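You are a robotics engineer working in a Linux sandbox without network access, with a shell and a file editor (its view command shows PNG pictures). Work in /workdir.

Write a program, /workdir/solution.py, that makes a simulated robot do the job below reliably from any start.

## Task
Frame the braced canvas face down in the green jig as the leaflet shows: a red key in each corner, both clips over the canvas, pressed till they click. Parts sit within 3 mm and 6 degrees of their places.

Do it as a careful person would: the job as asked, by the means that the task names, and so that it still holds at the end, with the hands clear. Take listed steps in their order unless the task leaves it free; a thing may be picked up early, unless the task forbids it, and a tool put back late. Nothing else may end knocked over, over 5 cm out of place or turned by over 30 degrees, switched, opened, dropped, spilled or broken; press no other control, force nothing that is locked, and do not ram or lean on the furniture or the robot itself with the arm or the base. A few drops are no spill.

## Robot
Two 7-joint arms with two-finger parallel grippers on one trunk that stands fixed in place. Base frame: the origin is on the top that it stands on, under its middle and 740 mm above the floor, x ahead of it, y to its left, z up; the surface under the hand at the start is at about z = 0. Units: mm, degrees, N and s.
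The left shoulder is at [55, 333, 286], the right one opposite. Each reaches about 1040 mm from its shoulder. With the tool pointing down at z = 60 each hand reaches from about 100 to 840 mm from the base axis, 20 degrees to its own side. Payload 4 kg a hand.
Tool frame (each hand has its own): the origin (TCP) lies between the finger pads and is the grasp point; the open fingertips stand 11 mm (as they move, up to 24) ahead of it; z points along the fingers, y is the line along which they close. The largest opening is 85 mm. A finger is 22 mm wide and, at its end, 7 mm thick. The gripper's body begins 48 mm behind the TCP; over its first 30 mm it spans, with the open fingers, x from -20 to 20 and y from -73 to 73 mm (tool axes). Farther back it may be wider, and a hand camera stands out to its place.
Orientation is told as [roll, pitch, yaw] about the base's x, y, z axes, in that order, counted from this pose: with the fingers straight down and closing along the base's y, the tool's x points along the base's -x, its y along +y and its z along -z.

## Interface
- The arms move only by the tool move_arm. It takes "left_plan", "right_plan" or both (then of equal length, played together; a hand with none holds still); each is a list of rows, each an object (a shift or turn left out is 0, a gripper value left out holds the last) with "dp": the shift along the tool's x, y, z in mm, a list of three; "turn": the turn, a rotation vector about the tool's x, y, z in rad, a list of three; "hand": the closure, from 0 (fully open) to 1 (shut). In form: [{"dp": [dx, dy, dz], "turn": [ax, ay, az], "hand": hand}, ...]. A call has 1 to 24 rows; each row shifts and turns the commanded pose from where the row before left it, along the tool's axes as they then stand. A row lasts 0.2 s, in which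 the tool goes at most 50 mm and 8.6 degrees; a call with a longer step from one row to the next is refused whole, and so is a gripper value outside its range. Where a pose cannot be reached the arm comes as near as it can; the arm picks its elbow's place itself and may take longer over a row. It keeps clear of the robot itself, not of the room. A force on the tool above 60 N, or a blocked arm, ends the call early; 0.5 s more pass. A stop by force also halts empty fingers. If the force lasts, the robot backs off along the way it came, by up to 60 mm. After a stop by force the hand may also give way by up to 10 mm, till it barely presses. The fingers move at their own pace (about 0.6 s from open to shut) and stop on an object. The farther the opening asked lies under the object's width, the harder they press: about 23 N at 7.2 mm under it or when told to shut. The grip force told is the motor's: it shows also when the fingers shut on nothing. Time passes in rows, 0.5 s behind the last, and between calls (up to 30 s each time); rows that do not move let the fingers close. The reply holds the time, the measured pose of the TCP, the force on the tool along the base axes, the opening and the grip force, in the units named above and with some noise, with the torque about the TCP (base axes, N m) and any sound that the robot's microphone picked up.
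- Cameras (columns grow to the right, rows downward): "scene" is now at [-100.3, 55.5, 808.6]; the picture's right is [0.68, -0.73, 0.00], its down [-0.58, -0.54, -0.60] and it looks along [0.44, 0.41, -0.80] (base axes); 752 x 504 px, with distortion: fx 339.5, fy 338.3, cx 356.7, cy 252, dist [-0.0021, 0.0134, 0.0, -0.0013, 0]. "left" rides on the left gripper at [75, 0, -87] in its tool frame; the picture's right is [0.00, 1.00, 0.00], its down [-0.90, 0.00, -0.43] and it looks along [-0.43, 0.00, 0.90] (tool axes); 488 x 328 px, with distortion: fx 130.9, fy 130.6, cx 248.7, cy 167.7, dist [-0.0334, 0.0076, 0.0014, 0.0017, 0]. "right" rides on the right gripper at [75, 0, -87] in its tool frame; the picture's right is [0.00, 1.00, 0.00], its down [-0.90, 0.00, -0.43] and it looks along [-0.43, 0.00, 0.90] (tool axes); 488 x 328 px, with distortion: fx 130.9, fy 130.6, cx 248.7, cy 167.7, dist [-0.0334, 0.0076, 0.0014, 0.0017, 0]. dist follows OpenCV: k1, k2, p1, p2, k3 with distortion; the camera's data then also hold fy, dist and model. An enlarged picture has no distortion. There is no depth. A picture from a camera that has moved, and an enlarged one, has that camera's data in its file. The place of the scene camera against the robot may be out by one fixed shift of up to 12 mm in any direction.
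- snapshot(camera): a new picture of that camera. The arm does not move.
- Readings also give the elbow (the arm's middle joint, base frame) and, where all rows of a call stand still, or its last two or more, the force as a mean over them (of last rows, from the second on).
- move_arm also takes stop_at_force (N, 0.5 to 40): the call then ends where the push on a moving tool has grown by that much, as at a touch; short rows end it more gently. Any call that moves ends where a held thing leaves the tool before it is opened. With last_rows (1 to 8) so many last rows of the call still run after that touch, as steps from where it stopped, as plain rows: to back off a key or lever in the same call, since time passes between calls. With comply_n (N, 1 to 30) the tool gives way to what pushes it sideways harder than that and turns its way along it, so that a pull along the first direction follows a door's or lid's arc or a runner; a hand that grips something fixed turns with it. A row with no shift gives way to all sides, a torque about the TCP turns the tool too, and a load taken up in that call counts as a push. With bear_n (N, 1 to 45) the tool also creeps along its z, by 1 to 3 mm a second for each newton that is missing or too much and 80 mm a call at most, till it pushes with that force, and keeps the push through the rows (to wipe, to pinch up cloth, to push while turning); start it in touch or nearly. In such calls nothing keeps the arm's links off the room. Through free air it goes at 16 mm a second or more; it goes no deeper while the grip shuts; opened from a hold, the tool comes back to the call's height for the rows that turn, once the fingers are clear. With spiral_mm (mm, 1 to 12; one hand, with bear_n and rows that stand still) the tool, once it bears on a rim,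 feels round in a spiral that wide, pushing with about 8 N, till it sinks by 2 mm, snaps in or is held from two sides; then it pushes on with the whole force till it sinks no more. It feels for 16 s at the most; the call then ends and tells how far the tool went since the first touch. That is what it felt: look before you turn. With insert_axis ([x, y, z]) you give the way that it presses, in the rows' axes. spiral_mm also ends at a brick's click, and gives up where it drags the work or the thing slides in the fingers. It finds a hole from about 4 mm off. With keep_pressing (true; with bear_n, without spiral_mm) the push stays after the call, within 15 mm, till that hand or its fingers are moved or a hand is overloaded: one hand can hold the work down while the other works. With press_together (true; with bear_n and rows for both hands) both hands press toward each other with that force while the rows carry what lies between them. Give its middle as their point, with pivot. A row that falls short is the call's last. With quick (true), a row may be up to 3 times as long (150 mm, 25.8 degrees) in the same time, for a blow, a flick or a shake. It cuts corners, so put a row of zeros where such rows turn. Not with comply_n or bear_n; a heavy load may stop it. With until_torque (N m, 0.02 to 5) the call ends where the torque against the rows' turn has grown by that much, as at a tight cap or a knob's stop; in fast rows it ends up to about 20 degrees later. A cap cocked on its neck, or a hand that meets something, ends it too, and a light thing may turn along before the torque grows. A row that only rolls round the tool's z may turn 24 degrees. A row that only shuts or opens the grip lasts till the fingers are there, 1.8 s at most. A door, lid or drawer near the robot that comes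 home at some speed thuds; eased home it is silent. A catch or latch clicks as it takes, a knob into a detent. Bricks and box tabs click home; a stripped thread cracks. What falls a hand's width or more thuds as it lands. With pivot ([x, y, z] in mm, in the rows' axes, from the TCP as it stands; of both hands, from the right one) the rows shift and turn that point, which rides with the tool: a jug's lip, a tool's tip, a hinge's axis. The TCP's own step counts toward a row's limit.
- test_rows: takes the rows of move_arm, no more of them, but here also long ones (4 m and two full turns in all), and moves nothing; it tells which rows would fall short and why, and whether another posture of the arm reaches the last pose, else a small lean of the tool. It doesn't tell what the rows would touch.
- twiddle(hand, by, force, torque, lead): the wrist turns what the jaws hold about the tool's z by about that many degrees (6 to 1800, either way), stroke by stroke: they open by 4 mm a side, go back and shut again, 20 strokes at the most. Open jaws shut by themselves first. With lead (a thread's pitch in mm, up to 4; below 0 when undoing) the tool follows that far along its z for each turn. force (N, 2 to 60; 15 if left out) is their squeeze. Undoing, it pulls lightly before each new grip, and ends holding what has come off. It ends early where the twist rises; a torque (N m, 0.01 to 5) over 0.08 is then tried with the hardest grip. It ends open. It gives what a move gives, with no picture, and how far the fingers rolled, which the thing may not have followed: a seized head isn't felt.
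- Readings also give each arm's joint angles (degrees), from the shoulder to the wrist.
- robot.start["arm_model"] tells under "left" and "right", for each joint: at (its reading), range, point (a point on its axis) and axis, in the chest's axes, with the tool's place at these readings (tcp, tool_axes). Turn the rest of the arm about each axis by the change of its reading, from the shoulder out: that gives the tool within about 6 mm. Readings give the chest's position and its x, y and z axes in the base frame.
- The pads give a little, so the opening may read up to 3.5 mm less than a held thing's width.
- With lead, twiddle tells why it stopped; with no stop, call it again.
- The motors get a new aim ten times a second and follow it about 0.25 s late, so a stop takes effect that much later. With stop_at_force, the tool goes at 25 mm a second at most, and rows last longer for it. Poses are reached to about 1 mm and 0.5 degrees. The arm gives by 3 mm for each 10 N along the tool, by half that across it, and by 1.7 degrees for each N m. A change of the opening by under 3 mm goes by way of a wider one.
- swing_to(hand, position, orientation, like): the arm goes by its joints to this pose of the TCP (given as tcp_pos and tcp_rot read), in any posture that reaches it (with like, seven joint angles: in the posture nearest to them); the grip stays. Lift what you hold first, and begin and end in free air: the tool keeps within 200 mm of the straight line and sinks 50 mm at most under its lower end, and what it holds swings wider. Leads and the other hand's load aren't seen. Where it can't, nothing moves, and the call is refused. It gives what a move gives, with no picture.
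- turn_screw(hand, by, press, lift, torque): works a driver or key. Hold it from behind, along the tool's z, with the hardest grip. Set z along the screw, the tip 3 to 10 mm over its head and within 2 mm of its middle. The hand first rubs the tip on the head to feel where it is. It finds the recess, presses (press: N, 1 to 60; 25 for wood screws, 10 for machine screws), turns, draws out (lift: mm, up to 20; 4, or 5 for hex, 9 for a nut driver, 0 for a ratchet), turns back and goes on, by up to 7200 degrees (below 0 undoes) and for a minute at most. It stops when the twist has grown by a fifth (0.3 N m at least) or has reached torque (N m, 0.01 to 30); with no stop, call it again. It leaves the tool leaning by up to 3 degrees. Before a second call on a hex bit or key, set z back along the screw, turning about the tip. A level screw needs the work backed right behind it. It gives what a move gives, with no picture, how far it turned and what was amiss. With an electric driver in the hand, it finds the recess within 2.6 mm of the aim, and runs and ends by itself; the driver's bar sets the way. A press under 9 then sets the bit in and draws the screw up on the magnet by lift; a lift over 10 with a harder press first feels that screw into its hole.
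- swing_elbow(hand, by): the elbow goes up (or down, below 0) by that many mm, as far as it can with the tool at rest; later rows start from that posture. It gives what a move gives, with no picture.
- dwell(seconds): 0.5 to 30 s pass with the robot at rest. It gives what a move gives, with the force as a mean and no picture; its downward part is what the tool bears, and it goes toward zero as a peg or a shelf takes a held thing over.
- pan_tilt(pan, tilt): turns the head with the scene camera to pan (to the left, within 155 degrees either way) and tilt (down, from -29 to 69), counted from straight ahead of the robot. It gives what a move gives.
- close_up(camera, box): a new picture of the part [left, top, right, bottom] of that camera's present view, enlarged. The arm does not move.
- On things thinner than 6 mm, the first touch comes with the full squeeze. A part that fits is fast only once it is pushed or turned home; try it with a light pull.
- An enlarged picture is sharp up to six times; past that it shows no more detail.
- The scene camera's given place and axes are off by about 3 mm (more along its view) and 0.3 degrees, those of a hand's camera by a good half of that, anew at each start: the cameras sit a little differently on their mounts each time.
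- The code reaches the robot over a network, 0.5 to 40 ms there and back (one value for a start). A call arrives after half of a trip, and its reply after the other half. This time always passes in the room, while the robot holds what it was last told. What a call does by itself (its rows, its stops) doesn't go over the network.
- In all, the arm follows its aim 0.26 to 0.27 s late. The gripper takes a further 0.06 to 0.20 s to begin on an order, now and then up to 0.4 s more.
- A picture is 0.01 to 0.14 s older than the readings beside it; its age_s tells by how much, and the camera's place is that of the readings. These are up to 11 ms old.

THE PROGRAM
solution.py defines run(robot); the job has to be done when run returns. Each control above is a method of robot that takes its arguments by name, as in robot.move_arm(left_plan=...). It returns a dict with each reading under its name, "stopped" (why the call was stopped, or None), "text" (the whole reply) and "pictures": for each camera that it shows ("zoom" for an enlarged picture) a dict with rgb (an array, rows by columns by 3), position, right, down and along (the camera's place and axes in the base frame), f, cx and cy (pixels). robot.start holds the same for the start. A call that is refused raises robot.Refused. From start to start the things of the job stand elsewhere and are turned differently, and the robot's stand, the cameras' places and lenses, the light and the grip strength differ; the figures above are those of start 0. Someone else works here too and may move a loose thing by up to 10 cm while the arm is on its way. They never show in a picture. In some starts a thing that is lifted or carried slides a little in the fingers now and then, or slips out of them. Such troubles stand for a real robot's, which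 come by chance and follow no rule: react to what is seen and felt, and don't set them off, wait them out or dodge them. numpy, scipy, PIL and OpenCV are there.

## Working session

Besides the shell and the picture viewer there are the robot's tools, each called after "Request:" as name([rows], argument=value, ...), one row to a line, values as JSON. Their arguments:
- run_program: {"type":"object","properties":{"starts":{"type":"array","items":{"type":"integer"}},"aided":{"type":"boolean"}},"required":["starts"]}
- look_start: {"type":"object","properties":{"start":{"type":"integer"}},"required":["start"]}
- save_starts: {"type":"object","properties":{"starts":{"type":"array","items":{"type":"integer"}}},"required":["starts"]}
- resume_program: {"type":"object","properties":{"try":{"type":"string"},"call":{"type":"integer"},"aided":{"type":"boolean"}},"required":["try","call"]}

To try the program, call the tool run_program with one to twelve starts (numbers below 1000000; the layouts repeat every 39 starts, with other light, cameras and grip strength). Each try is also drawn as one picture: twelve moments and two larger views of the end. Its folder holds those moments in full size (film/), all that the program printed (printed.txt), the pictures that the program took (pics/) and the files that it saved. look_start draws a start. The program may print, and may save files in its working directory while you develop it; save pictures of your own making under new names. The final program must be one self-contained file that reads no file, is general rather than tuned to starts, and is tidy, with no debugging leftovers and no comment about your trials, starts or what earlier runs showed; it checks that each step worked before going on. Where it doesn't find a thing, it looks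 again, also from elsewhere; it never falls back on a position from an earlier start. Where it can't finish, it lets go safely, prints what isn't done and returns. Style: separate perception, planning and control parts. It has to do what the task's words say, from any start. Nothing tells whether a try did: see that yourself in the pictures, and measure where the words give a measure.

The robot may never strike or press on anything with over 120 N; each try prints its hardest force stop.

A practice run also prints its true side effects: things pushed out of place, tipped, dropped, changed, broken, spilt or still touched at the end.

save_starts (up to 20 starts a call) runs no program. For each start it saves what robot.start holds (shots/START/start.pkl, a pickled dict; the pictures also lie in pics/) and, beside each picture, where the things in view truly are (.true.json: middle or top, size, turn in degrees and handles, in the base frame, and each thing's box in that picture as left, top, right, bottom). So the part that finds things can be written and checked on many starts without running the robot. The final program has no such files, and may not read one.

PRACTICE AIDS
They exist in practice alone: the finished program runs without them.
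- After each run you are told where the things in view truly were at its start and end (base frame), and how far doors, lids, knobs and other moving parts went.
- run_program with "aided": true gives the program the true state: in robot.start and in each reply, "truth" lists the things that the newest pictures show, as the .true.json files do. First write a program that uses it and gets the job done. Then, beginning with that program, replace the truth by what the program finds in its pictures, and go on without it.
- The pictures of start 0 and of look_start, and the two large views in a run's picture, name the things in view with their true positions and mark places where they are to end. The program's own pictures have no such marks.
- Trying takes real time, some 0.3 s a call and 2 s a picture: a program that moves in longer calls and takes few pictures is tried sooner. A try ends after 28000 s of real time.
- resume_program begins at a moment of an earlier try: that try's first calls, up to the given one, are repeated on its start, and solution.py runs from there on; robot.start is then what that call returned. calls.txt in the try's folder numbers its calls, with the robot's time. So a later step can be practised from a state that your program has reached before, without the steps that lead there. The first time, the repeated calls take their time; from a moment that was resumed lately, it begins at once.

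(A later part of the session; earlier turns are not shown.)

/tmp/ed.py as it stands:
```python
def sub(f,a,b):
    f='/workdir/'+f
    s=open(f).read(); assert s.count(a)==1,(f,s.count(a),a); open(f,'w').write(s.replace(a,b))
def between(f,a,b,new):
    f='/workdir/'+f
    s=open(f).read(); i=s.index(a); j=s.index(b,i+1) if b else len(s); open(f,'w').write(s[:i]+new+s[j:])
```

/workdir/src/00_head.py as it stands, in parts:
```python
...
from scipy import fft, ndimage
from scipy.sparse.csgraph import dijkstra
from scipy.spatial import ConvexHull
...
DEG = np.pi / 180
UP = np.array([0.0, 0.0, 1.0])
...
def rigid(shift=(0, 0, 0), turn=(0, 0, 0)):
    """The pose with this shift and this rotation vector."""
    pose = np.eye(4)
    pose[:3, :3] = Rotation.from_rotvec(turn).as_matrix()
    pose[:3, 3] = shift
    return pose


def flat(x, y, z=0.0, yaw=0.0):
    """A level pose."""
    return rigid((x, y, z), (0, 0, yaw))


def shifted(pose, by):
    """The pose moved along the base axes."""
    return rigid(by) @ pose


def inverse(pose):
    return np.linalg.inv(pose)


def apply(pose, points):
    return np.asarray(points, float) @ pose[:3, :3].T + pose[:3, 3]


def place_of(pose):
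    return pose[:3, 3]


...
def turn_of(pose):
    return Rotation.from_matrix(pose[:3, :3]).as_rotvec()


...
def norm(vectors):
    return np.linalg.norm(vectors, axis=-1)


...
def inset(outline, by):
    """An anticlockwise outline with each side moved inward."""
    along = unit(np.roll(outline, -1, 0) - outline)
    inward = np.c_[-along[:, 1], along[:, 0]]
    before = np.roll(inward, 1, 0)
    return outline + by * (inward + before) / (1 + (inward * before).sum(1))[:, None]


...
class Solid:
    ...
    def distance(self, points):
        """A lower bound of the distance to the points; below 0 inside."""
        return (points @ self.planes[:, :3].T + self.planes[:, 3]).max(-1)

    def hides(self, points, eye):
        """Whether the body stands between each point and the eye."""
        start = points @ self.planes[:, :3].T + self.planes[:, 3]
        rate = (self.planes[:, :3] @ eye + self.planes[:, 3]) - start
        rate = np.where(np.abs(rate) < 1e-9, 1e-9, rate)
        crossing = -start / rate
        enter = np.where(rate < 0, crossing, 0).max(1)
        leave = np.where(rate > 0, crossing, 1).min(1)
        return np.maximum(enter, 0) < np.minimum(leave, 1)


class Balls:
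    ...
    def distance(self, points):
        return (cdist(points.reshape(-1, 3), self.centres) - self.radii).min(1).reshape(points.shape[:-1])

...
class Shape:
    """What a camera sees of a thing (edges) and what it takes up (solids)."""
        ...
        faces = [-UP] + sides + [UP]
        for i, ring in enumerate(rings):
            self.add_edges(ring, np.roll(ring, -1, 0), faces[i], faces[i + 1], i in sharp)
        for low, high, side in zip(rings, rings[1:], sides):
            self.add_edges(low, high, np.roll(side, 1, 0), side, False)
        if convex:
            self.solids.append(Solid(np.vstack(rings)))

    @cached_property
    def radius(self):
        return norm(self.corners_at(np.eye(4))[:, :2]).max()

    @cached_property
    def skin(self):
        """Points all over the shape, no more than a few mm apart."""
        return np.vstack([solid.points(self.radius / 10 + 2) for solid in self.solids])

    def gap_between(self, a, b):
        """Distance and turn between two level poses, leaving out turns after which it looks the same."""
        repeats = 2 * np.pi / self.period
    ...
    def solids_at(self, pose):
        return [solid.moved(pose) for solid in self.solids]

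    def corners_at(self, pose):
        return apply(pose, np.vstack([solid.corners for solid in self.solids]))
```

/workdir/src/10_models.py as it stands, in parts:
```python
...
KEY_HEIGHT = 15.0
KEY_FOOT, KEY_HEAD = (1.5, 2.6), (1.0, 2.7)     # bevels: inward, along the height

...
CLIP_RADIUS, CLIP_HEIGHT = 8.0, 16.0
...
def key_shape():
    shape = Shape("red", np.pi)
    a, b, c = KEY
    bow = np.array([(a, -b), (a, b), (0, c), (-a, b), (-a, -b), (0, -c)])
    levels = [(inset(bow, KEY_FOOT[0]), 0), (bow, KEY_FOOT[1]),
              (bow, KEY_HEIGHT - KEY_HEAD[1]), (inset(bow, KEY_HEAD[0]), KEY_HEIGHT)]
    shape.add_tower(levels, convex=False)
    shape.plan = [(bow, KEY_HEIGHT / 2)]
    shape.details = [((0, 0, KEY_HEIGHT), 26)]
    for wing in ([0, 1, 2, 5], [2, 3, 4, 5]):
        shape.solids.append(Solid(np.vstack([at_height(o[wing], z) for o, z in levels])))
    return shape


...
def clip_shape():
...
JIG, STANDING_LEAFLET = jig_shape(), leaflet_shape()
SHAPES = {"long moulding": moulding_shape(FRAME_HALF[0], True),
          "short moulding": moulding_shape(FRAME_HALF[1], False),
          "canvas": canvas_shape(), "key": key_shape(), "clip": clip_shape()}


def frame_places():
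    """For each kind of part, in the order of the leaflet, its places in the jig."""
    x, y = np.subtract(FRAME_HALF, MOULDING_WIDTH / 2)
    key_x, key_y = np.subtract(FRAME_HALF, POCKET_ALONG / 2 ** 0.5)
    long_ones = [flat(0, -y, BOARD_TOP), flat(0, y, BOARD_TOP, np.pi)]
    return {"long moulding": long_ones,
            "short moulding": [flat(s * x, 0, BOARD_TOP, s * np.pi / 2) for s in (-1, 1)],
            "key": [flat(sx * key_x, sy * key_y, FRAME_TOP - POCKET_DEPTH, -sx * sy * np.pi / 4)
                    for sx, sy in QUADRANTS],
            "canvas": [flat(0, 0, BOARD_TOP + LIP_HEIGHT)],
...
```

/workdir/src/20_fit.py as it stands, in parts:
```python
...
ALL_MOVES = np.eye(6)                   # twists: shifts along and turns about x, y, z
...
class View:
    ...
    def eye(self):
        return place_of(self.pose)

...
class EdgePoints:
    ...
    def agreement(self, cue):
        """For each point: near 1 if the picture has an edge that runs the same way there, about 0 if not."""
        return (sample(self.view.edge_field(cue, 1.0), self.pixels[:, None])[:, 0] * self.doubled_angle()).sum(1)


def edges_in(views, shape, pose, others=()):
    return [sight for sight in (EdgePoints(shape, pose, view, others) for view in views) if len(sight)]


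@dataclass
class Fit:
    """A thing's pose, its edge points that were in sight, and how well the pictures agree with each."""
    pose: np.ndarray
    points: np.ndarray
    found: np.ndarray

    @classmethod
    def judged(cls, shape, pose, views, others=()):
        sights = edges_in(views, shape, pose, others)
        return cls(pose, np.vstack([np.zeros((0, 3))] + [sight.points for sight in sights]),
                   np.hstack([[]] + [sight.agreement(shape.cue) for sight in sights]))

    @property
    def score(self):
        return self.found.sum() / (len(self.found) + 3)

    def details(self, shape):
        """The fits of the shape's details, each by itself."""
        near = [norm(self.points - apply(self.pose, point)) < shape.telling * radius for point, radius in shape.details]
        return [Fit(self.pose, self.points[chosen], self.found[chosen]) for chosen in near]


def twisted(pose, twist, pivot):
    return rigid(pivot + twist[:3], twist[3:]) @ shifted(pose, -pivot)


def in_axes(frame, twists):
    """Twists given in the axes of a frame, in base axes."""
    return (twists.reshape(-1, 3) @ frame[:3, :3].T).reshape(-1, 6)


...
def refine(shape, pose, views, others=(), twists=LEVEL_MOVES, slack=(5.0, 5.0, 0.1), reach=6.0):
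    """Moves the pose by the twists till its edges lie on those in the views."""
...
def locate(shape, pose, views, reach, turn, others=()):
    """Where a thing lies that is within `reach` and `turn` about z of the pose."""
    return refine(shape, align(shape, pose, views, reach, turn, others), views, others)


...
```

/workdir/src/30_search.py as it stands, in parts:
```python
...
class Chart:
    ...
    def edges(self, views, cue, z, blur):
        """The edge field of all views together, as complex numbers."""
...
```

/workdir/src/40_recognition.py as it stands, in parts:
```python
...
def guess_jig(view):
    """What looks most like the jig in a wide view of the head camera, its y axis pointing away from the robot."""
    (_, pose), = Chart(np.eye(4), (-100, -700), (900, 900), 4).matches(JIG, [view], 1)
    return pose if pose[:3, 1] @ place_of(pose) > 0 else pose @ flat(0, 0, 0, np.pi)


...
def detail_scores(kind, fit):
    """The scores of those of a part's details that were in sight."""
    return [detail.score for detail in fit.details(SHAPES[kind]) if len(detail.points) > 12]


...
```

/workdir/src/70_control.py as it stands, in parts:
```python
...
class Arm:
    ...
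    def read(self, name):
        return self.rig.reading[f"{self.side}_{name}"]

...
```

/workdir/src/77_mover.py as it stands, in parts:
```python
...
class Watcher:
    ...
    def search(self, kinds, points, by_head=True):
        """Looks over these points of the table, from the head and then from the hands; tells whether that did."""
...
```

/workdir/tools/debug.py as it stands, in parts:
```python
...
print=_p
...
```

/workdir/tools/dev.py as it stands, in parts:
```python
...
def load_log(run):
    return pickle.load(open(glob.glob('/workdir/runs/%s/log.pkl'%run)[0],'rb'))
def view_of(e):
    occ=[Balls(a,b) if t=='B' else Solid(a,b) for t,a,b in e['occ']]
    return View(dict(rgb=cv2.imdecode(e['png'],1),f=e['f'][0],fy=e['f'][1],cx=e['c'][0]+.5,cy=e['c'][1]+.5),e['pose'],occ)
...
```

View /workdir/view/a.png

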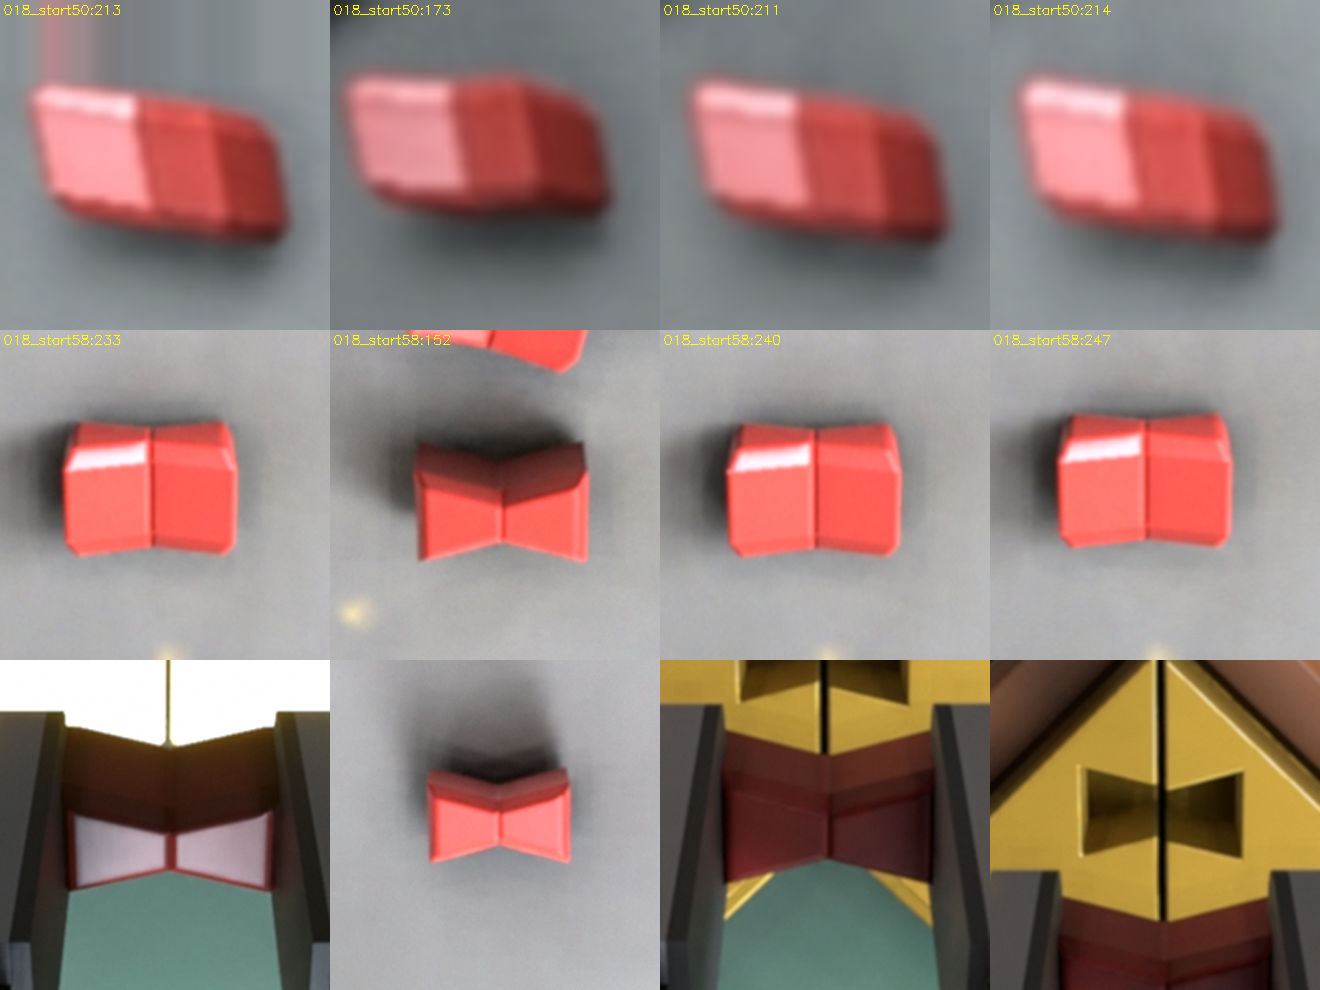

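```bash
cd /workdir; cat > /tmp/t12.py <<'E'
exec(open('/workdir/tools/dev.py').read())
import re
def d(T,P,tool):
    return '(%4.1f %4.1f %4.1f|%4.1f)'%(*(apply(inverse(tool),place_of(P))-place_of(T)),turn_of(inverse(tool)@P@inverse(T))[1]/DEG)
for s in (47,49,50,58,44):
    run='018_start%d'%s; L=load_log(run)['log']
    for line in open('runs/%s/trace.txt'%run):
        m=re.search(r'inhand.*\[(\d+)\]$',line.strip())
        if not m: continue
        e=L[int(m.group(1))]; v=view_of(e); k,T=e['load']; sh=SHAPES[k]; tool=e['tool']; pose=tool@T
        tw=in_axes(tool, ALL_MOVES[[0, 2, 4, 1, 3, 5]])
        out=[]
        for sl in (0,4,8,12):
            f=refine(sh,shifted(pose,-sl*UP),[v],twists=tw,slack=(0.7,1.0,0.01,0.4,0.01,0.01),reach=9)
            out.append('%.2f%s'%(f.score,d(T,f.pose,tool)))
        print(s,m.group(1).rjust(3),k[:5].ljust(5),'%3.0f'%(np.arcsin(tool[2,0])/DEG),' '.join(out))
E
timeout 500 python3 /tmp/t12.py
```

```text
47  48 long    0 0.89(-0.2  0.0  0.7|-0.2) 0.89( 0.3  0.0  2.6| 0.5) 0.46( 0.3 -0.0  7.7| 0.1) 0.24( 0.1  0.1 12.0| 0.0)
47  53 long    0 0.68(-0.8  0.3  1.1|-0.3) 0.78( 0.1  0.1  4.4|-0.1) 0.77( 0.8  0.0  6.7| 0.4) 0.46( 0.1 -0.3 11.7| 0.0)
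47  54 long   -0 0.79(-0.1  0.1  0.3| 0.0) 0.78( 0.6 -0.1  2.9| 0.4) 0.47( 0.3 -0.4  7.4| 0.2) 0.44( 0.1 -0.3 11.7| 0.1)
47  55 long   -0 0.90( 0.3 -0.0  0.4|-0.0) 0.91( 0.9 -0.1  2.6| 0.6) 0.45( 0.3  0.3  7.7| 0.1) 0.42( 0.2 -0.3 11.7| 0.1)
47  71 long    0 0.80(-0.2 -0.1  0.8|-0.3) 0.79( 0.4 -0.0  3.2| 0.3) 0.45( 0.0  0.3  7.6| 0.1) 0.38(-0.1  0.3 11.8| 0.1)
47  76 short  -0 0.78( 0.2 -0.1  0.4|-0.2) 0.77( 0.5  0.0  3.5| 0.1) 0.59( 0.5  0.2  7.5| 0.0) 0.48( 0.5  0.3 11.7| 0.0)
47  81 short  -0 0.81(-0.5 -0.0  0.4|-0.0) 0.81(-0.3 -0.1  3.3| 0.3) 0.60( 0.0 -0.2  7.6| 0.2) 0.47( 0.2 -0.3 11.7| 0.1)
47  85 key     0 0.84( 0.2 -0.1  0.8|-0.2) 0.86(-0.9 -0.1  2.4| 0.2) 0.04( 0.0  0.0  8.1|-0.0) 0.07(-0.2 -0.1 11.8| 0.0)
47 149 key    -0 0.72( 0.1 -0.0  0.5|-0.2) -0.06( 0.1 -0.0  4.2|-0.0) 0.03( 0.0  0.0  8.0| 0.0) 0.07(-0.2 -0.0 11.7| 0.0)
47 153 key   -24 0.78( 0.1 -0.1  0.4|-0.0) 0.10( 1.8 -0.0  4.0|-0.0) 0.09( 3.1 -0.0  7.1| 0.0) -0.00( 4.8 -0.1 10.9| 0.0)
47 158 key    -0 0.90( 0.8  0.0  1.0|-0.0) 0.86(-0.5 -0.1  2.9| 0.2) -0.01( 0.1 -0.0  8.1|-0.0) 0.05( 0.2 -0.0 12.2|-0.0)
47 160 key     0 0.92(-0.2  0.0 -0.3| 0.1) -0.03( 0.1  0.0  4.2|-0.0) 0.03( 0.3  0.0  8.4|-0.0) 0.05(-0.1  0.0 12.0| 0.0)
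47 162 key    -0 0.91( 0.1 -0.0 -0.1| 0.1) -0.05(-0.2  0.0  3.7| 0.0) 0.02(-0.0  0.0  7.9| 0.0) 0.05(-0.1 -0.0 11.9| 0.0)
47 164 key    -0 0.91( 0.2  0.0  0.8|-0.2) 0.91(-0.8  0.1  2.4| 0.2) 0.01(-0.1  0.0  7.8| 0.0) 0.03(-0.0 -0.0 12.0| 0.0)
47 166 key    -0 0.92(-0.1 -0.3 -0.1| 0.0) -0.03(-0.0  0.0  4.0| 0.0) 0.01( 0.1 -0.0  8.2|-0.0) 0.05(-0.1  0.0 11.7| 0.0)
47 168 key     0 0.91( 0.2  0.3  0.0| 0.1) -0.06(-0.0 -0.0  4.0| 0.0) 0.00( 0.1  0.0  8.2|-0.0) 0.06(-0.1  0.0 11.9| 0.0)
47 170 key    -0 0.91( 0.1  0.0  0.4|-0.1) -0.01(-0.1 -0.0  3.8| 0.0) -0.01( 0.1 -0.0  8.2|-0.0) 0.05(-0.1 -0.0 11.7| 0.0)
47 172 key     0 0.91(-0.2 -0.1 -0.0|-0.1) -0.03(-0.1 -0.0  3.8| 0.0) -0.01( 0.1  0.0  8.1|-0.0) 0.06(-0.2  0.0 11.8| 0.0)
47 174 key     0 0.91( 0.2  0.1 -0.1| 0.1) -0.04( 0.1  0.0  4.1|-0.0) 0.02( 0.2  0.0  8.3|-0.0) 0.05(-0.1  0.0 11.9| 0.0)
47 176 key     0 0.92( 0.1 -0.0  0.7|-0.2) 0.92(-0.9 -0.0  2.3| 0.3) 0.02( 0.0  0.0  8.0|-0.0) 0.04( 0.0  0.0 12.1|-0.0)
47 178 key     0 0.91( 0.0 -0.1  0.1|-0.0) -0.05(-0.1  0.0  3.9| 0.0) -0.01( 0.0  0.0  8.1|-0.0) 0.04( 0.1  0.0 12.2|-0.0)
47 180 key     0 0.92( 0.0  0.0 -0.3| 0.1) -0.02( 0.1 -0.0  4.2|-0.0) 0.01( 0.1 -0.0  8.2|-0.0) 0.03(-0.2 -0.0 11.8| 0.0)
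47 182 key     0 0.90( 0.1 -0.2  0.5|-0.1) -0.00(-0.2 -0.0  3.7| 0.0) 0.02(-0.2 -0.0  7.7| 0.0) 0.04( 0.2  0.0 12.2|-0.0)
47 184 key     0 0.92( 0.1  0.2  0.0| 0.0) -0.04(-0.1 -0.0  3.9| 0.0) -0.00(-0.1 -0.0  8.0| 0.0) 0.04(-0.1  0.0 12.0| 0.0)
47 186 key     0 0.91(-0.2 -0.1 -0.2| 0.0) -0.02( 0.1  0.0  4.1|-0.0) -0.03( 0.1 -0.0  8.2|-0.0) 0.02(-0.2  0.0 11.8| 0.0)
47 188 key     0 0.90( 0.1 -0.1  0.7|-0.2) 0.92(-1.0 -0.1  2.3| 0.2) -0.03(-0.1 -0.0  7.9| 0.0) 0.03( 0.1  0.0 12.2|-0.0)
47 190 key     0 0.91( 0.2  0.1  0.1| 0.1) -0.04(-0.1 -0.0  3.8| 0.0) -0.01( 0.0  0.0  8.1|-0.0) 0.02( 0.0  0.0 12.0|-0.0)
49  39 long  -12 0.76(-0.3  0.1  0.1| 0.1) 0.71( 1.0  0.1  3.4| 0.1) 0.47( 1.7 -0.0  7.8| 0.0) 0.37( 2.7 -0.1 11.6|-0.0)
49  46 long    0 0.87(-0.0  0.1  0.3|-0.1) 0.85( 0.6 -0.0  2.7| 0.4) 0.45(-0.1 -0.3  7.7| 0.1) 0.39(-0.1 -0.2 11.8| 0.1)
49  51 short   0 0.74( 0.1  0.1  0.0|-0.0) 0.71( 0.2  0.3  3.4| 0.2) 0.56( 0.3  0.3  7.4| 0.2) 0.38( 0.2  0.4 11.7| 0.1)
49  59 short  -0 0.52(-0.0 -0.1  0.3|-0.1) 0.78( 0.1  0.2  4.7|-0.3) 0.79( 0.2  0.2  7.1| 0.3) 0.64( 0.5  0.2 11.3| 0.2)
49  60 short   0 0.72(-0.1 -0.1  0.7|-0.2) 0.82(-0.2  0.1  3.8| 0.1) 0.71( 0.2  0.2  7.6| 0.1) 0.58( 0.3  0.3 11.6| 0.1)
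49  61 short   4 0.83( 0.5  0.0  0.0| 0.0) 0.68( 0.7  0.2  3.6|-0.0) 0.55( 0.7  0.4  7.5|-0.0) 0.33(-0.9  0.4 11.6| 0.2)
49  65 key    -0 0.78( 0.2  0.0  0.4|-0.1) 0.81(-1.1  0.1  2.5| 0.1) 0.03(-0.1 -0.0  7.8| 0.0) 0.11(-0.3 -0.0 11.5| 0.1)
49  69 key     0 0.91(-0.1  0.0  0.2|-0.1) -0.02(-0.0 -0.0  4.0|-0.0) -0.01( 0.2 -0.0  8.3|-0.0) 0.05(-0.1 -0.0 11.8| 0.0)
49  81 key     0 0.77(-0.0 -0.0 -0.0|-0.0) -0.08( 0.1 -0.0  4.1|-0.0) 0.03( 0.1 -0.0  8.2|-0.0) 0.07( 0.1 -0.0 12.1|-0.0)
49 148 key     0 0.86(-0.2  0.0 -0.2|-0.0) -0.07( 0.0 -0.0  4.1|-0.0) 0.02( 0.1 -0.0  8.1|-0.0) 0.08( 0.0 -0.0 12.1|-0.0)
49 150 key     0 0.86( 0.3 -0.0  0.4|-0.0) 0.86(-0.9 -0.1  2.3| 0.3) 0.04( 0.0 -0.0  8.0|-0.0) 0.09( 0.1 -0.0 12.2|-0.0)
49 152 key     0 0.85( 0.6  0.0  1.1|-0.1) 0.86(-0.5  0.0  2.8| 0.3) 0.01( 0.2 -0.0  8.4|-0.0) 0.03( 0.0  0.0 12.1|-0.0)
49 154 key     0 0.85( 0.0  0.1  0.3|-0.1) -0.07( 0.1 -0.0  4.1|-0.0) 0.03(-0.0 -0.0  8.0| 0.0) 0.07(-0.0  0.0 12.0| 0.0)
49 156 key     0 0.86( 0.1  0.0  0.3|-0.1) 0.86(-1.0  0.0  2.0| 0.4) 0.04(-0.0 -0.0  8.0| 0.0) 0.10( 0.2  0.0 12.3|-0.0)
49 158 key     0 0.86(-0.2  0.0 -0.5| 0.2) -0.07( 0.1  0.0  4.1|-0.0) 0.04(-0.0  0.0  8.0| 0.0) 0.08(-0.1  0.0 11.9| 0.0)
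49 223 key     0 0.84(-0.3  0.1  0.1|-0.2) -0.07( 0.1  0.0  4.1|-0.0) 0.04(-0.0 -0.0  8.0| 0.0) 0.09( 0.0  0.0 12.0|-0.0)
49 225 key    -0 0.87( 0.0 -0.1  0.1| 0.0) -0.08( 0.1  0.0  4.1|-0.0) 0.03( 0.1  0.0  8.1|-0.0) 0.08( 0.0  0.0 12.0| 0.0)
49 227 key     0 0.84( 0.2  0.3 -0.1| 0.1) -0.06(-0.1 -0.0  3.9| 0.0) 0.05( 0.2 -0.0  8.3|-0.0) 0.07(-0.1 -0.0 11.9| 0.0)
49 229 key     0 0.85(-0.2 -0.0  0.3|-0.2) -0.07( 0.1  0.0  4.1|-0.0) 0.03( 0.1 -0.0  8.1|-0.0) 0.08(-0.1 -0.0 12.0| 0.0)
49 231 key     0 0.86( 0.0  0.2 -0.0| 0.0) -0.07(-0.0 -0.0  4.0| 0.0) 0.05(-0.1  0.0  7.9| 0.0) 0.07( 0.1  0.0 12.2|-0.0)
49 233 key    -0 0.88( 0.3 -0.1 -0.0| 0.2) -0.08(-0.0  0.0  4.0| 0.0) 0.04(-0.1 -0.0  7.9| 0.0) 0.08(-0.0 -0.0 11.9| 0.0)
49 235 key     0 0.86( 0.1  0.0  0.4|-0.1) 0.87(-1.0  0.0  2.1| 0.3) 0.04( 0.0  0.0  8.0|-0.0) 0.08(-0.0  0.1 12.0| 0.0)
49 237 key     0 0.85( 0.2  0.1  0.0| 0.1) -0.07( 0.0 -0.0  4.1|-0.0) 0.04( 0.1  0.0  8.2|-0.0) 0.08(-0.0  0.0 12.0|-0.0)
50  33 long    0 0.84(-0.1 -0.1  1.0|-0.4) 0.84( 0.4 -0.1  2.9| 0.3) 0.46( 0.2  0.2  7.7| 0.1) 0.25( 0.1  0.1 12.0| 0.0)
50  68 long    0 0.44(-0.0 -0.4  0.3|-0.0) 0.66(-1.0 -0.1  5.2|-0.3) 0.72(-0.4  0.0  7.9| 0.0) 0.69( 0.6  0.2 11.0| 0.3)
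50  69 long   -1 0.70( 0.5 -0.1 -0.4| 0.0) 0.48( 0.3  0.1  3.6| 0.0) 0.44( 0.3  0.3  7.8| 0.0) 0.39( 0.2  0.2 11.7| 0.1)
50  75 short  -0 0.50(-1.2  0.1  0.1| 0.3) 0.65(-1.0 -0.0  4.5| 0.0) 0.76(-0.8 -0.0  8.2| 0.1) 0.69(-0.1  0.1 11.7| 0.1)
50  76 short  -0 0.53(-0.2  0.0  0.2|-0.0) 0.78(-0.0 -0.0  4.7|-0.3) 0.78( 0.4  0.0  7.4| 0.1) 0.64( 0.5  0.3 11.6| 0.0)
50  77 short   7 0.80(-0.0 -0.0  0.5|-0.1) 0.77( 0.1 -0.0  3.8| 0.1) 0.49(-0.2  0.2  7.8|-0.1) 0.39(-1.4  0.3 11.7| 0.1)
50  78 short   6 0.82(-0.6  0.0  1.0|-0.3) 0.85(-0.3  0.1  3.4| 0.2) 0.74( 0.1  0.2  7.3| 0.1) 0.39(-1.2  0.3 11.7| 0.1)
50  81 short   0 0.75(-1.0 -0.1  0.4| 0.1) 0.68(-0.2  0.1  3.9| 0.1) 0.58( 0.4  0.2  7.5| 0.1) 0.54( 0.3  0.2 11.6| 0.1)
50  86 short   0 0.70( 0.3  0.1  0.3|-0.2) 0.71( 0.4  0.0  3.4| 0.1) 0.52( 0.7  0.2  7.7|-0.1) 0.33( 0.4  0.2 11.8| 0.0)
50  90 key    -0 0.83( 0.4 -0.0  0.4| 0.1) 0.73(-0.9 -0.1  2.6| 0.1) 0.04( 0.0 -0.0  8.0| 0.0) 0.09( 0.2 -0.0 12.3|-0.0)
50 103 key    -0 0.71(-0.4  0.1 -0.0|-0.2) -0.07(-0.0 -0.0  4.0| 0.0) 0.03( 0.0 -0.0  8.0|-0.0) 0.07( 0.0  0.0 12.0|-0.0)
50 163 key     0 0.90( 0.2  0.1  0.5|-0.1) 0.90(-1.0  0.0  2.3| 0.2) 0.02( 0.3  0.0  8.4|-0.0) 0.08( 0.1  0.1 12.1|-0.0)
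50 165 key    -0 0.91(-0.1 -0.0 -0.2| 0.0) -0.01(-0.0  0.0  3.9| 0.0) 0.04( 0.0  0.0  8.0| 0.0) 0.06( 0.1  0.0 12.1|-0.0)
50 167 key    -0 0.67( 0.2 -0.1  0.5|-0.1) 0.76(-1.1  0.0  2.7|-0.0) 0.02( 0.0  0.0  8.0| 0.0) 0.07( 0.0  0.0 12.0| 0.0)
50 169 key     0 0.91( 0.1  0.1  0.3|-0.1) -0.03(-0.0  0.0  3.9| 0.0) -0.00( 0.0 -0.0  8.1|-0.0) 0.06(-0.1 -0.0 11.8| 0.0)
58  49 long    0 0.87( 0.2 -0.0  0.3|-0.2) 0.86( 0.6  0.0  2.3| 0.5) 0.44( 0.6 -0.1  7.8|-0.0) 0.35( 0.1 -0.3 11.8| 0.1)
58  54 long  -12 0.78( 0.4 -0.0  0.1|-0.2) 0.76( 1.3 -0.0  3.0| 0.1) 0.49( 2.0  0.0  7.6|-0.0) 0.32( 2.5 -0.0 11.8|-0.0)
58  69 short   0 0.79(-0.0  0.0  0.3|-0.1) 0.75( 0.2  0.0  3.6| 0.1) 0.57( 0.4  0.1  7.6| 0.1) 0.44( 0.8 -0.0 11.8|-0.1)
58  74 short   0 0.83( 0.2 -0.1  0.4|-0.2) 0.80( 0.5 -0.1  3.4| 0.1) 0.58( 0.5 -0.1  8.0|-0.1) 0.41( 0.3  0.1 11.9|-0.0)
58  78 key    12 0.66( 0.2 -0.1  0.3|-0.0) 0.73(-1.5 -0.2  3.0| 0.1) -0.08(-1.8 -0.0  7.6| 0.0) 0.01(-2.3 -0.0 12.1|-0.0)
58  79 key     8 0.84(-0.2  0.1 -0.4| 0.0) -0.00(-0.3  0.2  4.2|-0.0) 0.03(-0.9 -0.0  8.2|-0.0) 0.02(-1.6  0.0 11.9|-0.0)
58 141 key   -12 0.89( 0.2  0.0  0.7|-0.1) 0.06( 0.9 -0.0  4.1|-0.0) 0.11( 1.8 -0.0  8.0|-0.0) 0.11( 2.3 -0.0 11.5| 0.0)
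58 145 key    24 0.27(-0.1  0.0 -0.2| 0.0) 0.34(-2.0 -0.0  2.8| 0.1) 0.16(-3.2  0.2  7.4|-0.0) 0.26(-4.7 -0.1 11.3|-0.0)
58 147 key    -0 0.76( 0.2 -0.0  0.9|-0.2) 0.80(-1.0 -0.0  2.6| 0.1) 0.16( 0.2  0.0  8.2|-0.0) 0.22(-0.0  0.1 11.9| 0.0)
58 149 key     0 0.65( 0.0 -0.1 -0.2| 0.1) -0.06( 0.3 -0.0  4.5|-0.0) 0.07(-0.1  0.0  7.9| 0.0) 0.08(-0.2  0.0 11.8| 0.0)
58 151 key     0 0.64(-0.2 -0.0 -0.2|-0.0) -0.05( 0.2 -0.0  4.3|-0.0) 0.07( 0.1  0.0  8.2|-0.0) 0.09(-0.4 -0.0 11.4| 0.1)
58 153 key     0 0.65(-0.1 -0.1 -0.0|-0.0) -0.07( 0.1 -0.0  4.2|-0.0) 0.07( 0.1 -0.0  8.2|-0.0) 0.08(-0.0 -0.0 12.0| 0.0)
58 158 key     0 0.75( 0.1  0.1  0.6|-0.2) 0.80(-1.1 -0.1  2.4| 0.1) 0.06(-0.1 -0.0  7.9| 0.0) 0.07(-0.1 -0.0 11.8| 0.0)
58 227 key    -0 0.05( 0.1 -0.0  0.1|-0.0) 0.34(-0.4  0.0  3.5| 0.1) 0.36(-0.3 -0.0  7.6| 0.0) -0.03( 0.1 -0.0 12.1|-0.0)
58 228 key   -21 0.85(-0.3  0.0  0.0|-0.0) -0.02( 1.4 -0.0  3.6| 0.0) -0.04( 3.0 -0.0  7.5|-0.0) 0.12( 4.1 -0.0 10.8| 0.0)
58 230 key   -21 0.84( 0.1 -0.1  0.4|-0.0) -0.01( 1.3 -0.0  3.5| 0.0) -0.03( 2.9 -0.0  7.4| 0.0) 0.10( 4.4 -0.0 11.3|-0.0)
58 232 key   -22 0.83(-0.1 -0.1 -0.0|-0.0) -0.01( 1.5 -0.0  3.8|-0.0) -0.01( 3.1 -0.0  7.6|-0.0) 0.19( 4.1 -0.0 10.8| 0.0)
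58 234 key     0 0.07(-0.2  0.0 -0.2| 0.0) 0.38(-0.2 -0.0  3.7| 0.0) 0.36(-0.1 -0.0  7.8| 0.0) -0.03( 0.0  0.0 12.0|-0.0)
58 235 key   -21 0.83(-0.2 -0.1  0.2|-0.0) -0.03( 1.6  0.0  4.0|-0.0) -0.04( 2.8  0.0  7.3| 0.0) 0.07( 4.3  0.1 11.1| 0.0)
58 237 key   -21 0.84( 0.0  0.0  0.1|-0.0) -0.04( 1.5  0.0  3.8|-0.0) -0.04( 2.9  0.1  7.5|-0.0) 0.09( 4.3 -0.1 11.3| 0.0)
58 239 key   -21 0.82(-0.2 -0.0  0.1|-0.0) -0.02( 1.4 -0.0  3.7| 0.0) 0.02( 3.0  0.0  7.6|-0.0) 0.21( 4.1 -0.1 10.9| 0.0)
58 241 key     0 0.31( 0.7  0.0  1.0|-0.1) 0.31( 0.5  0.0  4.6|-0.0) 0.31(-0.5  0.0  7.4| 0.0) -0.04( 0.0  0.0 12.0|-0.0)
58 242 key   -25 0.80(-0.1  0.0  0.3|-0.0) -0.01( 1.5  0.0  3.4| 0.0) -0.03( 3.3 -0.0  7.2| 0.0) 0.14( 4.8 -0.0 10.6| 0.0)
58 244 key   -25 0.84( 0.0 -0.1  0.1|-0.0) -0.01( 1.5 -0.0  3.4| 0.0) -0.02( 3.4  0.0  7.4|-0.0) 0.10( 4.8  0.0 10.7| 0.0)
58 246 key   -25 0.83(-0.2  0.1 -0.1|-0.0) -0.00( 1.8  0.0  3.8|-0.0) -0.02( 3.4  0.0  7.4|-0.0) 0.12( 4.6  0.1 10.3| 0.0)
58 248 key    -0 0.06(-0.2  0.0 -0.2| 0.0) 0.36(-0.3 -0.0  3.6| 0.0) 0.33(-0.3  0.0  7.7| 0.0) -0.01( 0.0  0.1 12.0|-0.0)
58 249 key   -25 0.84(-0.3 -0.0  0.0|-0.0) -0.02( 1.7  0.0  3.6|-0.0) -0.02( 3.5  0.0  7.5|-0.0) 0.11( 4.6 -0.0 10.4| 0.0)
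44  51 long    0 0.38(-0.0 -0.1  0.5|-0.2) 0.75(-1.2 -0.1  5.3|-0.4) 0.89(-0.3  0.0  8.8|-0.2) 0.89( 0.2 -0.0 11.0| 0.4)
44  52 long   -1 0.90(-0.2  0.1  0.2|-0.1) 0.88( 0.4 -0.0  2.6| 0.5) 0.43( 0.0  0.2  7.7| 0.2) 0.23( 0.3 -0.0 12.1|-0.0)
44  87 long   -0 0.80(-0.3 -0.0  0.4|-0.1) 0.79( 0.4 -0.1  2.8| 0.4) 0.44( 0.2 -0.3  7.6| 0.1) 0.38( 0.1 -0.3 11.8| 0.1)
44  92 short   0 0.83(-0.7  0.1  0.6|-0.1) 0.77(-0.4  0.2  3.6| 0.2) 0.62(-0.1  0.2  7.6| 0.2) 0.41( 0.1  0.2 11.9| 0.0)
44  97 short -12 0.67( 0.4  0.4  0.0|-0.1) 0.67( 1.8  0.1  3.9|-0.3) 0.68( 1.0 -0.1  7.6| 0.3) 0.40( 2.8  0.2 11.6|-0.0)
44  98 short -12 0.65( 0.3  0.1  0.1|-0.1) 0.66( 1.4 -0.3  3.6|-0.1) 0.53( 1.9 -0.2  7.6|-0.0) 0.40( 2.0 -0.1 11.8| 0.2)
44  99 short -12 0.64(-0.3 -0.1 -0.3| 0.3) 0.76(-0.3 -0.4  4.3| 0.3) 0.72( 0.6 -0.5  7.7| 0.5) 0.33( 2.1 -0.1 12.0| 0.1)
44 102 short -12 0.72(-0.2  0.1  0.4|-0.0) 0.71( 0.2 -0.1  3.9| 0.2) 0.48( 1.7  0.3  7.8| 0.0) 0.32( 2.6  0.2 11.6|-0.0)
44 106 key     0 0.70( 0.1 -0.1  0.4|-0.1) -0.07( 0.1 -0.0  4.2|-0.0) 0.06(-0.1 -0.0  8.0| 0.0) 0.07(-0.2 -0.1 11.8| 0.0)
44 110 key     0 0.91( 0.3 -0.0  0.4| 0.0) 0.88(-0.9 -0.1  2.5| 0.2) 0.02( 0.0 -0.0  8.1|-0.0) 0.03( 0.2 -0.0 12.3|-0.0)
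44 114 key   -24 0.61(-0.1  0.0  0.1|-0.0) 0.09( 1.7 -0.0  3.8|-0.0) 0.03( 3.0 -0.0  7.0| 0.0) -0.01( 5.1  0.0 11.2|-0.0)
44 116 key   -24 0.67( 0.0 -0.0  0.4|-0.0) 0.09( 1.5  0.1  3.6| 0.0) 0.02( 2.9  0.0  6.9| 0.0) -0.02( 4.7 -0.0 10.7| 0.0)
44 118 key   -24 0.81( 0.0 -0.0 -0.2| 0.0) 0.10( 1.4  0.0  3.5| 0.0) 0.06( 3.4  0.0  7.5|-0.0) -0.02( 4.8 -0.1 10.8| 0.0)
44 120 key     0 0.75( 0.1  0.1  0.5|-0.2) 0.81(-1.2  0.2  2.4| 0.1) 0.06( 0.2 -0.0  8.3|-0.0) 0.12( 0.1  0.0 12.1|-0.0)
44 124 key    36 0.83( 0.3  0.1  0.6|-0.1) 0.87(-1.9  0.2  3.6|-0.1) 0.81(-4.2  0.1  7.0|-0.1) 0.72(-6.6  0.1 10.4|-0.1)
```

```bash
cd /workdir; cat > /tmp/t13.py <<'E'
exec(open('/workdir/tools/dev.py').read())
def d(P): return '(%.1f %.1f %.1f|%.2f %.2f %.2f)'%(*P[:3,3],*(turn_of(P)/DEG))
L=load_log('018_start45')['log']; vs=[view_of(L[i]) for i in (39,40)]; sh=SHAPES['long moulding']
P=[p for k,p,_ in L[39]['parts'] if k=='long moulding'][0]
f=locate(sh,P,vs,16,0.13); print(d(f.pose),f.score,detail_scores('long moulding',f))
for reach in (6,10,14):
    g=refine(sh,f.pose,vs,twists=ALL_MOVES,slack=(3,3,2,.01,.01,.02),reach=reach); print(d(inverse(f.pose)@g.pose),g.score,detail_scores('long moulding',g))
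    g=refine(sh,f.pose,vs,twists=ALL_MOVES[[0,1,2,5]],slack=(3,3,2,.02),reach=reach); print('  z',d(inverse(f.pose)@g.pose),g.score,detail_scores('long moulding',g))
for s in (52,3,44,45,47,49,50,58):
    D=load_log('018_start%d'%s); L=D['log']; v0,v=view_of(L[0]),view_of(L[1])
    g=guess_jig(v0); f=locate(JIG,g,[v],10,4*DEG)
    h=refine(JIG,f.pose,[v],twists=ALL_MOVES[[0,1,2,5]],slack=(10,10,10,.02),reach=8)
    h2=refine(JIG,h.pose,[v],twists=ALL_MOVES[[0,1,2,5]],slack=(10,10,10,.02),reach=5)
    print(s,d(f.pose),'%.2f'%f.score,d(h.pose),'%.2f'%h.score,d(h2.pose),'%.2f'%h2.score)
E
timeout 500 python3 /tmp/t13.py
```

```text
(199.1 561.5 0.0|0.00 0.00 175.89) 0.7302407440222236 [np.float64(0.09203696051578887), np.float64(0.7457648483223299)]
(1.5 -0.1 -1.4|0.10 0.03 0.04) 0.8662268573061144 [np.float64(0.7554653912544156), np.float64(0.7443033782382541)]
  z (1.5 -0.2 -1.4|0.00 0.00 0.05) 0.8661399836718906 [np.float64(0.7553394781351911), np.float64(0.7442378623143252)]
(1.5 -0.1 -1.4|0.10 0.03 0.04) 0.8662054150843644 [np.float64(0.7553711678175364), np.float64(0.7442773939033412)]
  z (1.5 -0.2 -1.4|0.00 0.00 0.05) 0.8662244452589308 [np.float64(0.7553394291569034), np.float64(0.7442742175010618)]
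(1.5 -0.1 -1.4|0.10 0.03 0.04) 0.8662793032016141 [np.float64(0.7553667844817882), np.float64(0.7441675075639299)]
  z (1.5 -0.2 -1.4|0.00 0.00 0.05) 0.8661517938974199 [np.float64(0.7552266837657459), np.float64(0.7442295017670959)]
52 (289.5 0.5 0.0|-0.00 -0.00 -90.05) 0.43 (292.3 1.9 -8.7|-0.00 -0.00 -90.03) 0.78 (292.3 1.9 -8.7|-0.00 -0.00 -90.03) 0.78
3 (292.3 2.3 0.0|-0.00 -0.00 -90.07) 0.68 (293.2 2.7 -3.3|-0.00 -0.00 -90.11) 0.76 (293.2 2.7 -3.3|-0.00 -0.00 -90.11) 0.76
44 (289.0 300.0 0.0|-0.00 -0.00 -90.38) 0.66 (290.9 301.1 -5.8|-0.00 -0.00 -90.39) 0.82 (290.9 301.1 -5.8|-0.00 -0.00 -90.39) 0.82
45 (241.1 342.8 0.0|0.00 0.00 -89.79) 0.62 (246.5 344.6 -9.1|0.00 0.00 -89.82) 0.81 (246.6 344.6 -9.1|0.00 0.00 -89.82) 0.81
47 (294.0 -96.5 0.0|0.00 0.00 -89.92) 0.80 (294.7 -96.6 -2.2|0.00 0.00 -89.92) 0.82 (294.7 -96.6 -2.2|0.00 0.00 -89.92) 0.82
49 (296.9 -0.4 0.0|0.00 0.00 -89.78) 0.80 (297.3 -0.4 -1.3|0.00 0.00 -89.77) 0.82 (297.3 -0.4 -1.3|0.00 0.00 -89.77) 0.82
50 (295.0 -97.8 0.0|0.00 0.00 -89.81) 0.78 (294.5 -97.8 1.5|0.00 0.00 -89.84) 0.77 (294.5 -97.8 1.5|0.00 0.00 -89.84) 0.77
58 (290.5 -102.7 0.0|-0.00 -0.00 -90.18) 0.51 (293.1 -102.4 -7.9|-0.00 -0.00 -90.17) 0.80 (293.1 -102.4 -7.9|-0.00 -0.00 -90.17) 0.80
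```

```bash
cd /workdir; cat /tmp/ed.py; cp -r src /tmp/src_018; cat > /tmp/e1.py <<'E'
exec(open('/tmp/ed.py').read())
H='src/00_head.py'
sub(H,'from scipy.sparse.csgraph','from scipy.optimize import linprog\nfrom scipy.sparse.csgraph')
sub(H,'''    def hides(self, points, eye):
        """Whether the body stands''','''    def top(self, points):
        """How high the body reaches over each point; 0 beside it."""
        roof = self.planes[self.planes[:, 2] > 0.1]
        z = (-(points[:, :2] @ roof[:, :2].T + roof[:, 3]) / roof[:, 2]).min(1)
        return np.where(self.distance(np.c_[points[:, :2], z]) < 0.01, z, 0)

    def hides(self, points, eye):
        """Whether the body stands''')
sub(H,'''    @cached_property
    def radius(self):
        return norm(self.corners_at(np.eye(4))[:, :2]).max()
''','''    def toppled(self, middle, *turns):
        """The same thing as it lies after these turns, with its point `middle` over the origin."""
        pose = rigid(-np.array(middle))
        for turn in turns:
            pose = rigid(turn=np.multiply(turn, DEG)) @ pose
        pose = shifted(pose, -self.corners_at(pose)[:, 2].min() * UP)
        shape = Shape(self.cue, self.period)
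        shape.edges = np.concatenate([apply(pose, self.edges[:, :2]), self.edges[:, 2:] @ pose[:3, :3].T], 1)
        shape.sharp, shape.solids = self.sharp, self.solids_at(pose)
        shape.details = [(apply(pose, point), radius) for point, radius in self.details]
        for corners in (solid.corners for solid in shape.solids):
            shape.plan.append((corners[ConvexHull(corners[:, :2]).vertices, :2], corners[:, 2].mean().round()))
        return shape

    @cached_property
    def radius(self):
        return norm(self.corners_at(np.eye(4))[:, :2]).max()

    @property
    def small(self):
        """Whether it has to be seen enlarged to be sure of it."""
        return self.radius < 50

    @property
    def like_turns(self):
        """The turns about z after which it looks the same."""
        return [flat(0, 0, 0, yaw) for yaw in np.arange(0, 2 * np.pi, self.period)]
''')
M='src/10_models.py'
sub(M,'''KEY_FOOT, KEY_HEAD = (1.5, 2.6), (1.0, 2.7)     # bevels: inward, along the height''','''KEY_BEVEL = (1.2, 2.6)          # inward, along the height; it is the same either way up''')
sub(M,'''    levels = [(inset(bow, KEY_FOOT[0]), 0), (bow, KEY_FOOT[1]),
              (bow, KEY_HEIGHT - KEY_HEAD[1]), (inset(bow, KEY_HEAD[0]), KEY_HEIGHT)]''','''    face, bevel = inset(bow, KEY_BEVEL[0]), KEY_BEVEL[1]
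    levels = [(face, 0), (bow, bevel), (bow, KEY_HEIGHT - bevel), (face, KEY_HEIGHT)]''')
sub(M,'''"clip": clip_shape()}

''','''"clip": clip_shape()}

# Toppled parts. A quarter turn about y that lifts their +x end sets them up again, or a step toward it.
KEY_MIDDLE, CLIP_MIDDLE = (0, 0, KEY_HEIGHT / 2), (0, 0, CLIP_HEIGHT / 2)
KEY_ON_SIDE = SHAPES["key"].toppled(KEY_MIDDLE, (0, 0, 90), (0, 90, 0))
KEY_ON_END = SHAPES["key"].toppled(KEY_MIDDLE, (0, 90, 0))
CLIPS_ON_SIDE = [SHAPES["clip"].toppled(CLIP_MIDDLE, (0, 0, yaw), (0, 90, 0)) for yaw in (-3.7, 183.7)]
CLIP_ON_TOP = SHAPES["clip"].toppled(CLIP_MIDDLE, (0, 180, 0), (0, 0, -90))
TOPPLED = {"key": [KEY_ON_SIDE, KEY_ON_END], "clip": CLIPS_ON_SIDE + [CLIP_ON_TOP]}
LIES = {kind: [shape] + TOPPLED.get(kind, []) for kind, shape in SHAPES.items()}

''')
F='src/20_fit.py'
between(F,'@dataclass\nclass Fit:','def twisted(','''@dataclass
class Fit:
    """A thing's pose, its edge points that were in sight (in its own frame), and how well the pictures show each."""
    shape: Shape
    pose: np.ndarray
    points: np.ndarray
    found: np.ndarray

    @classmethod
    def judged(cls, shape, pose, views, others=()):
        sights = edges_in(views, shape, pose, others)
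        points = np.vstack([np.zeros((0, 3))] + [sight.points for sight in sights])
        found = np.hstack([[]] + [sight.agreement(shape.cue) for sight in sights])
        return cls(shape, pose, apply(inverse(pose), points), found)

    @property
    def score(self):
        return self.found.sum() / (len(self.found) + 3)

    @property
    def detail_scores(self):
        """The scores of those of the shape's details that were in sight."""
        near = [norm(self.points - point) < self.shape.telling * radius for point, radius in self.shape.details]
        return [self.found[chosen].sum() / (chosen.sum() + 3) for chosen in near if chosen.sum() > 12]


''')
E
python3 /tmp/e1.py; grep -n "class Fit" -A3 src/20_fit.py; grep -n "def twisted" src/20_fit.py
```

```text
def sub(f,a,b):
    f='/workdir/'+f
    s=open(f).read(); assert s.count(a)==1,(f,s.count(a),a); open(f,'w').write(s.replace(a,b))
def between(f,a,b,new):
    f='/workdir/'+f
    s=open(f).read(); i=s.index(a); j=s.index(b,i+1) if b else len(s); open(f,'w').write(s[:i]+new+s[j:])
171:class Fit:
172-    """A thing's pose, its edge points that were in sight (in its own frame), and how well the pictures show each."""
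173-    shape: Shape
174-    pose: np.ndarray
196:def twisted(pose, twist, pivot):
```

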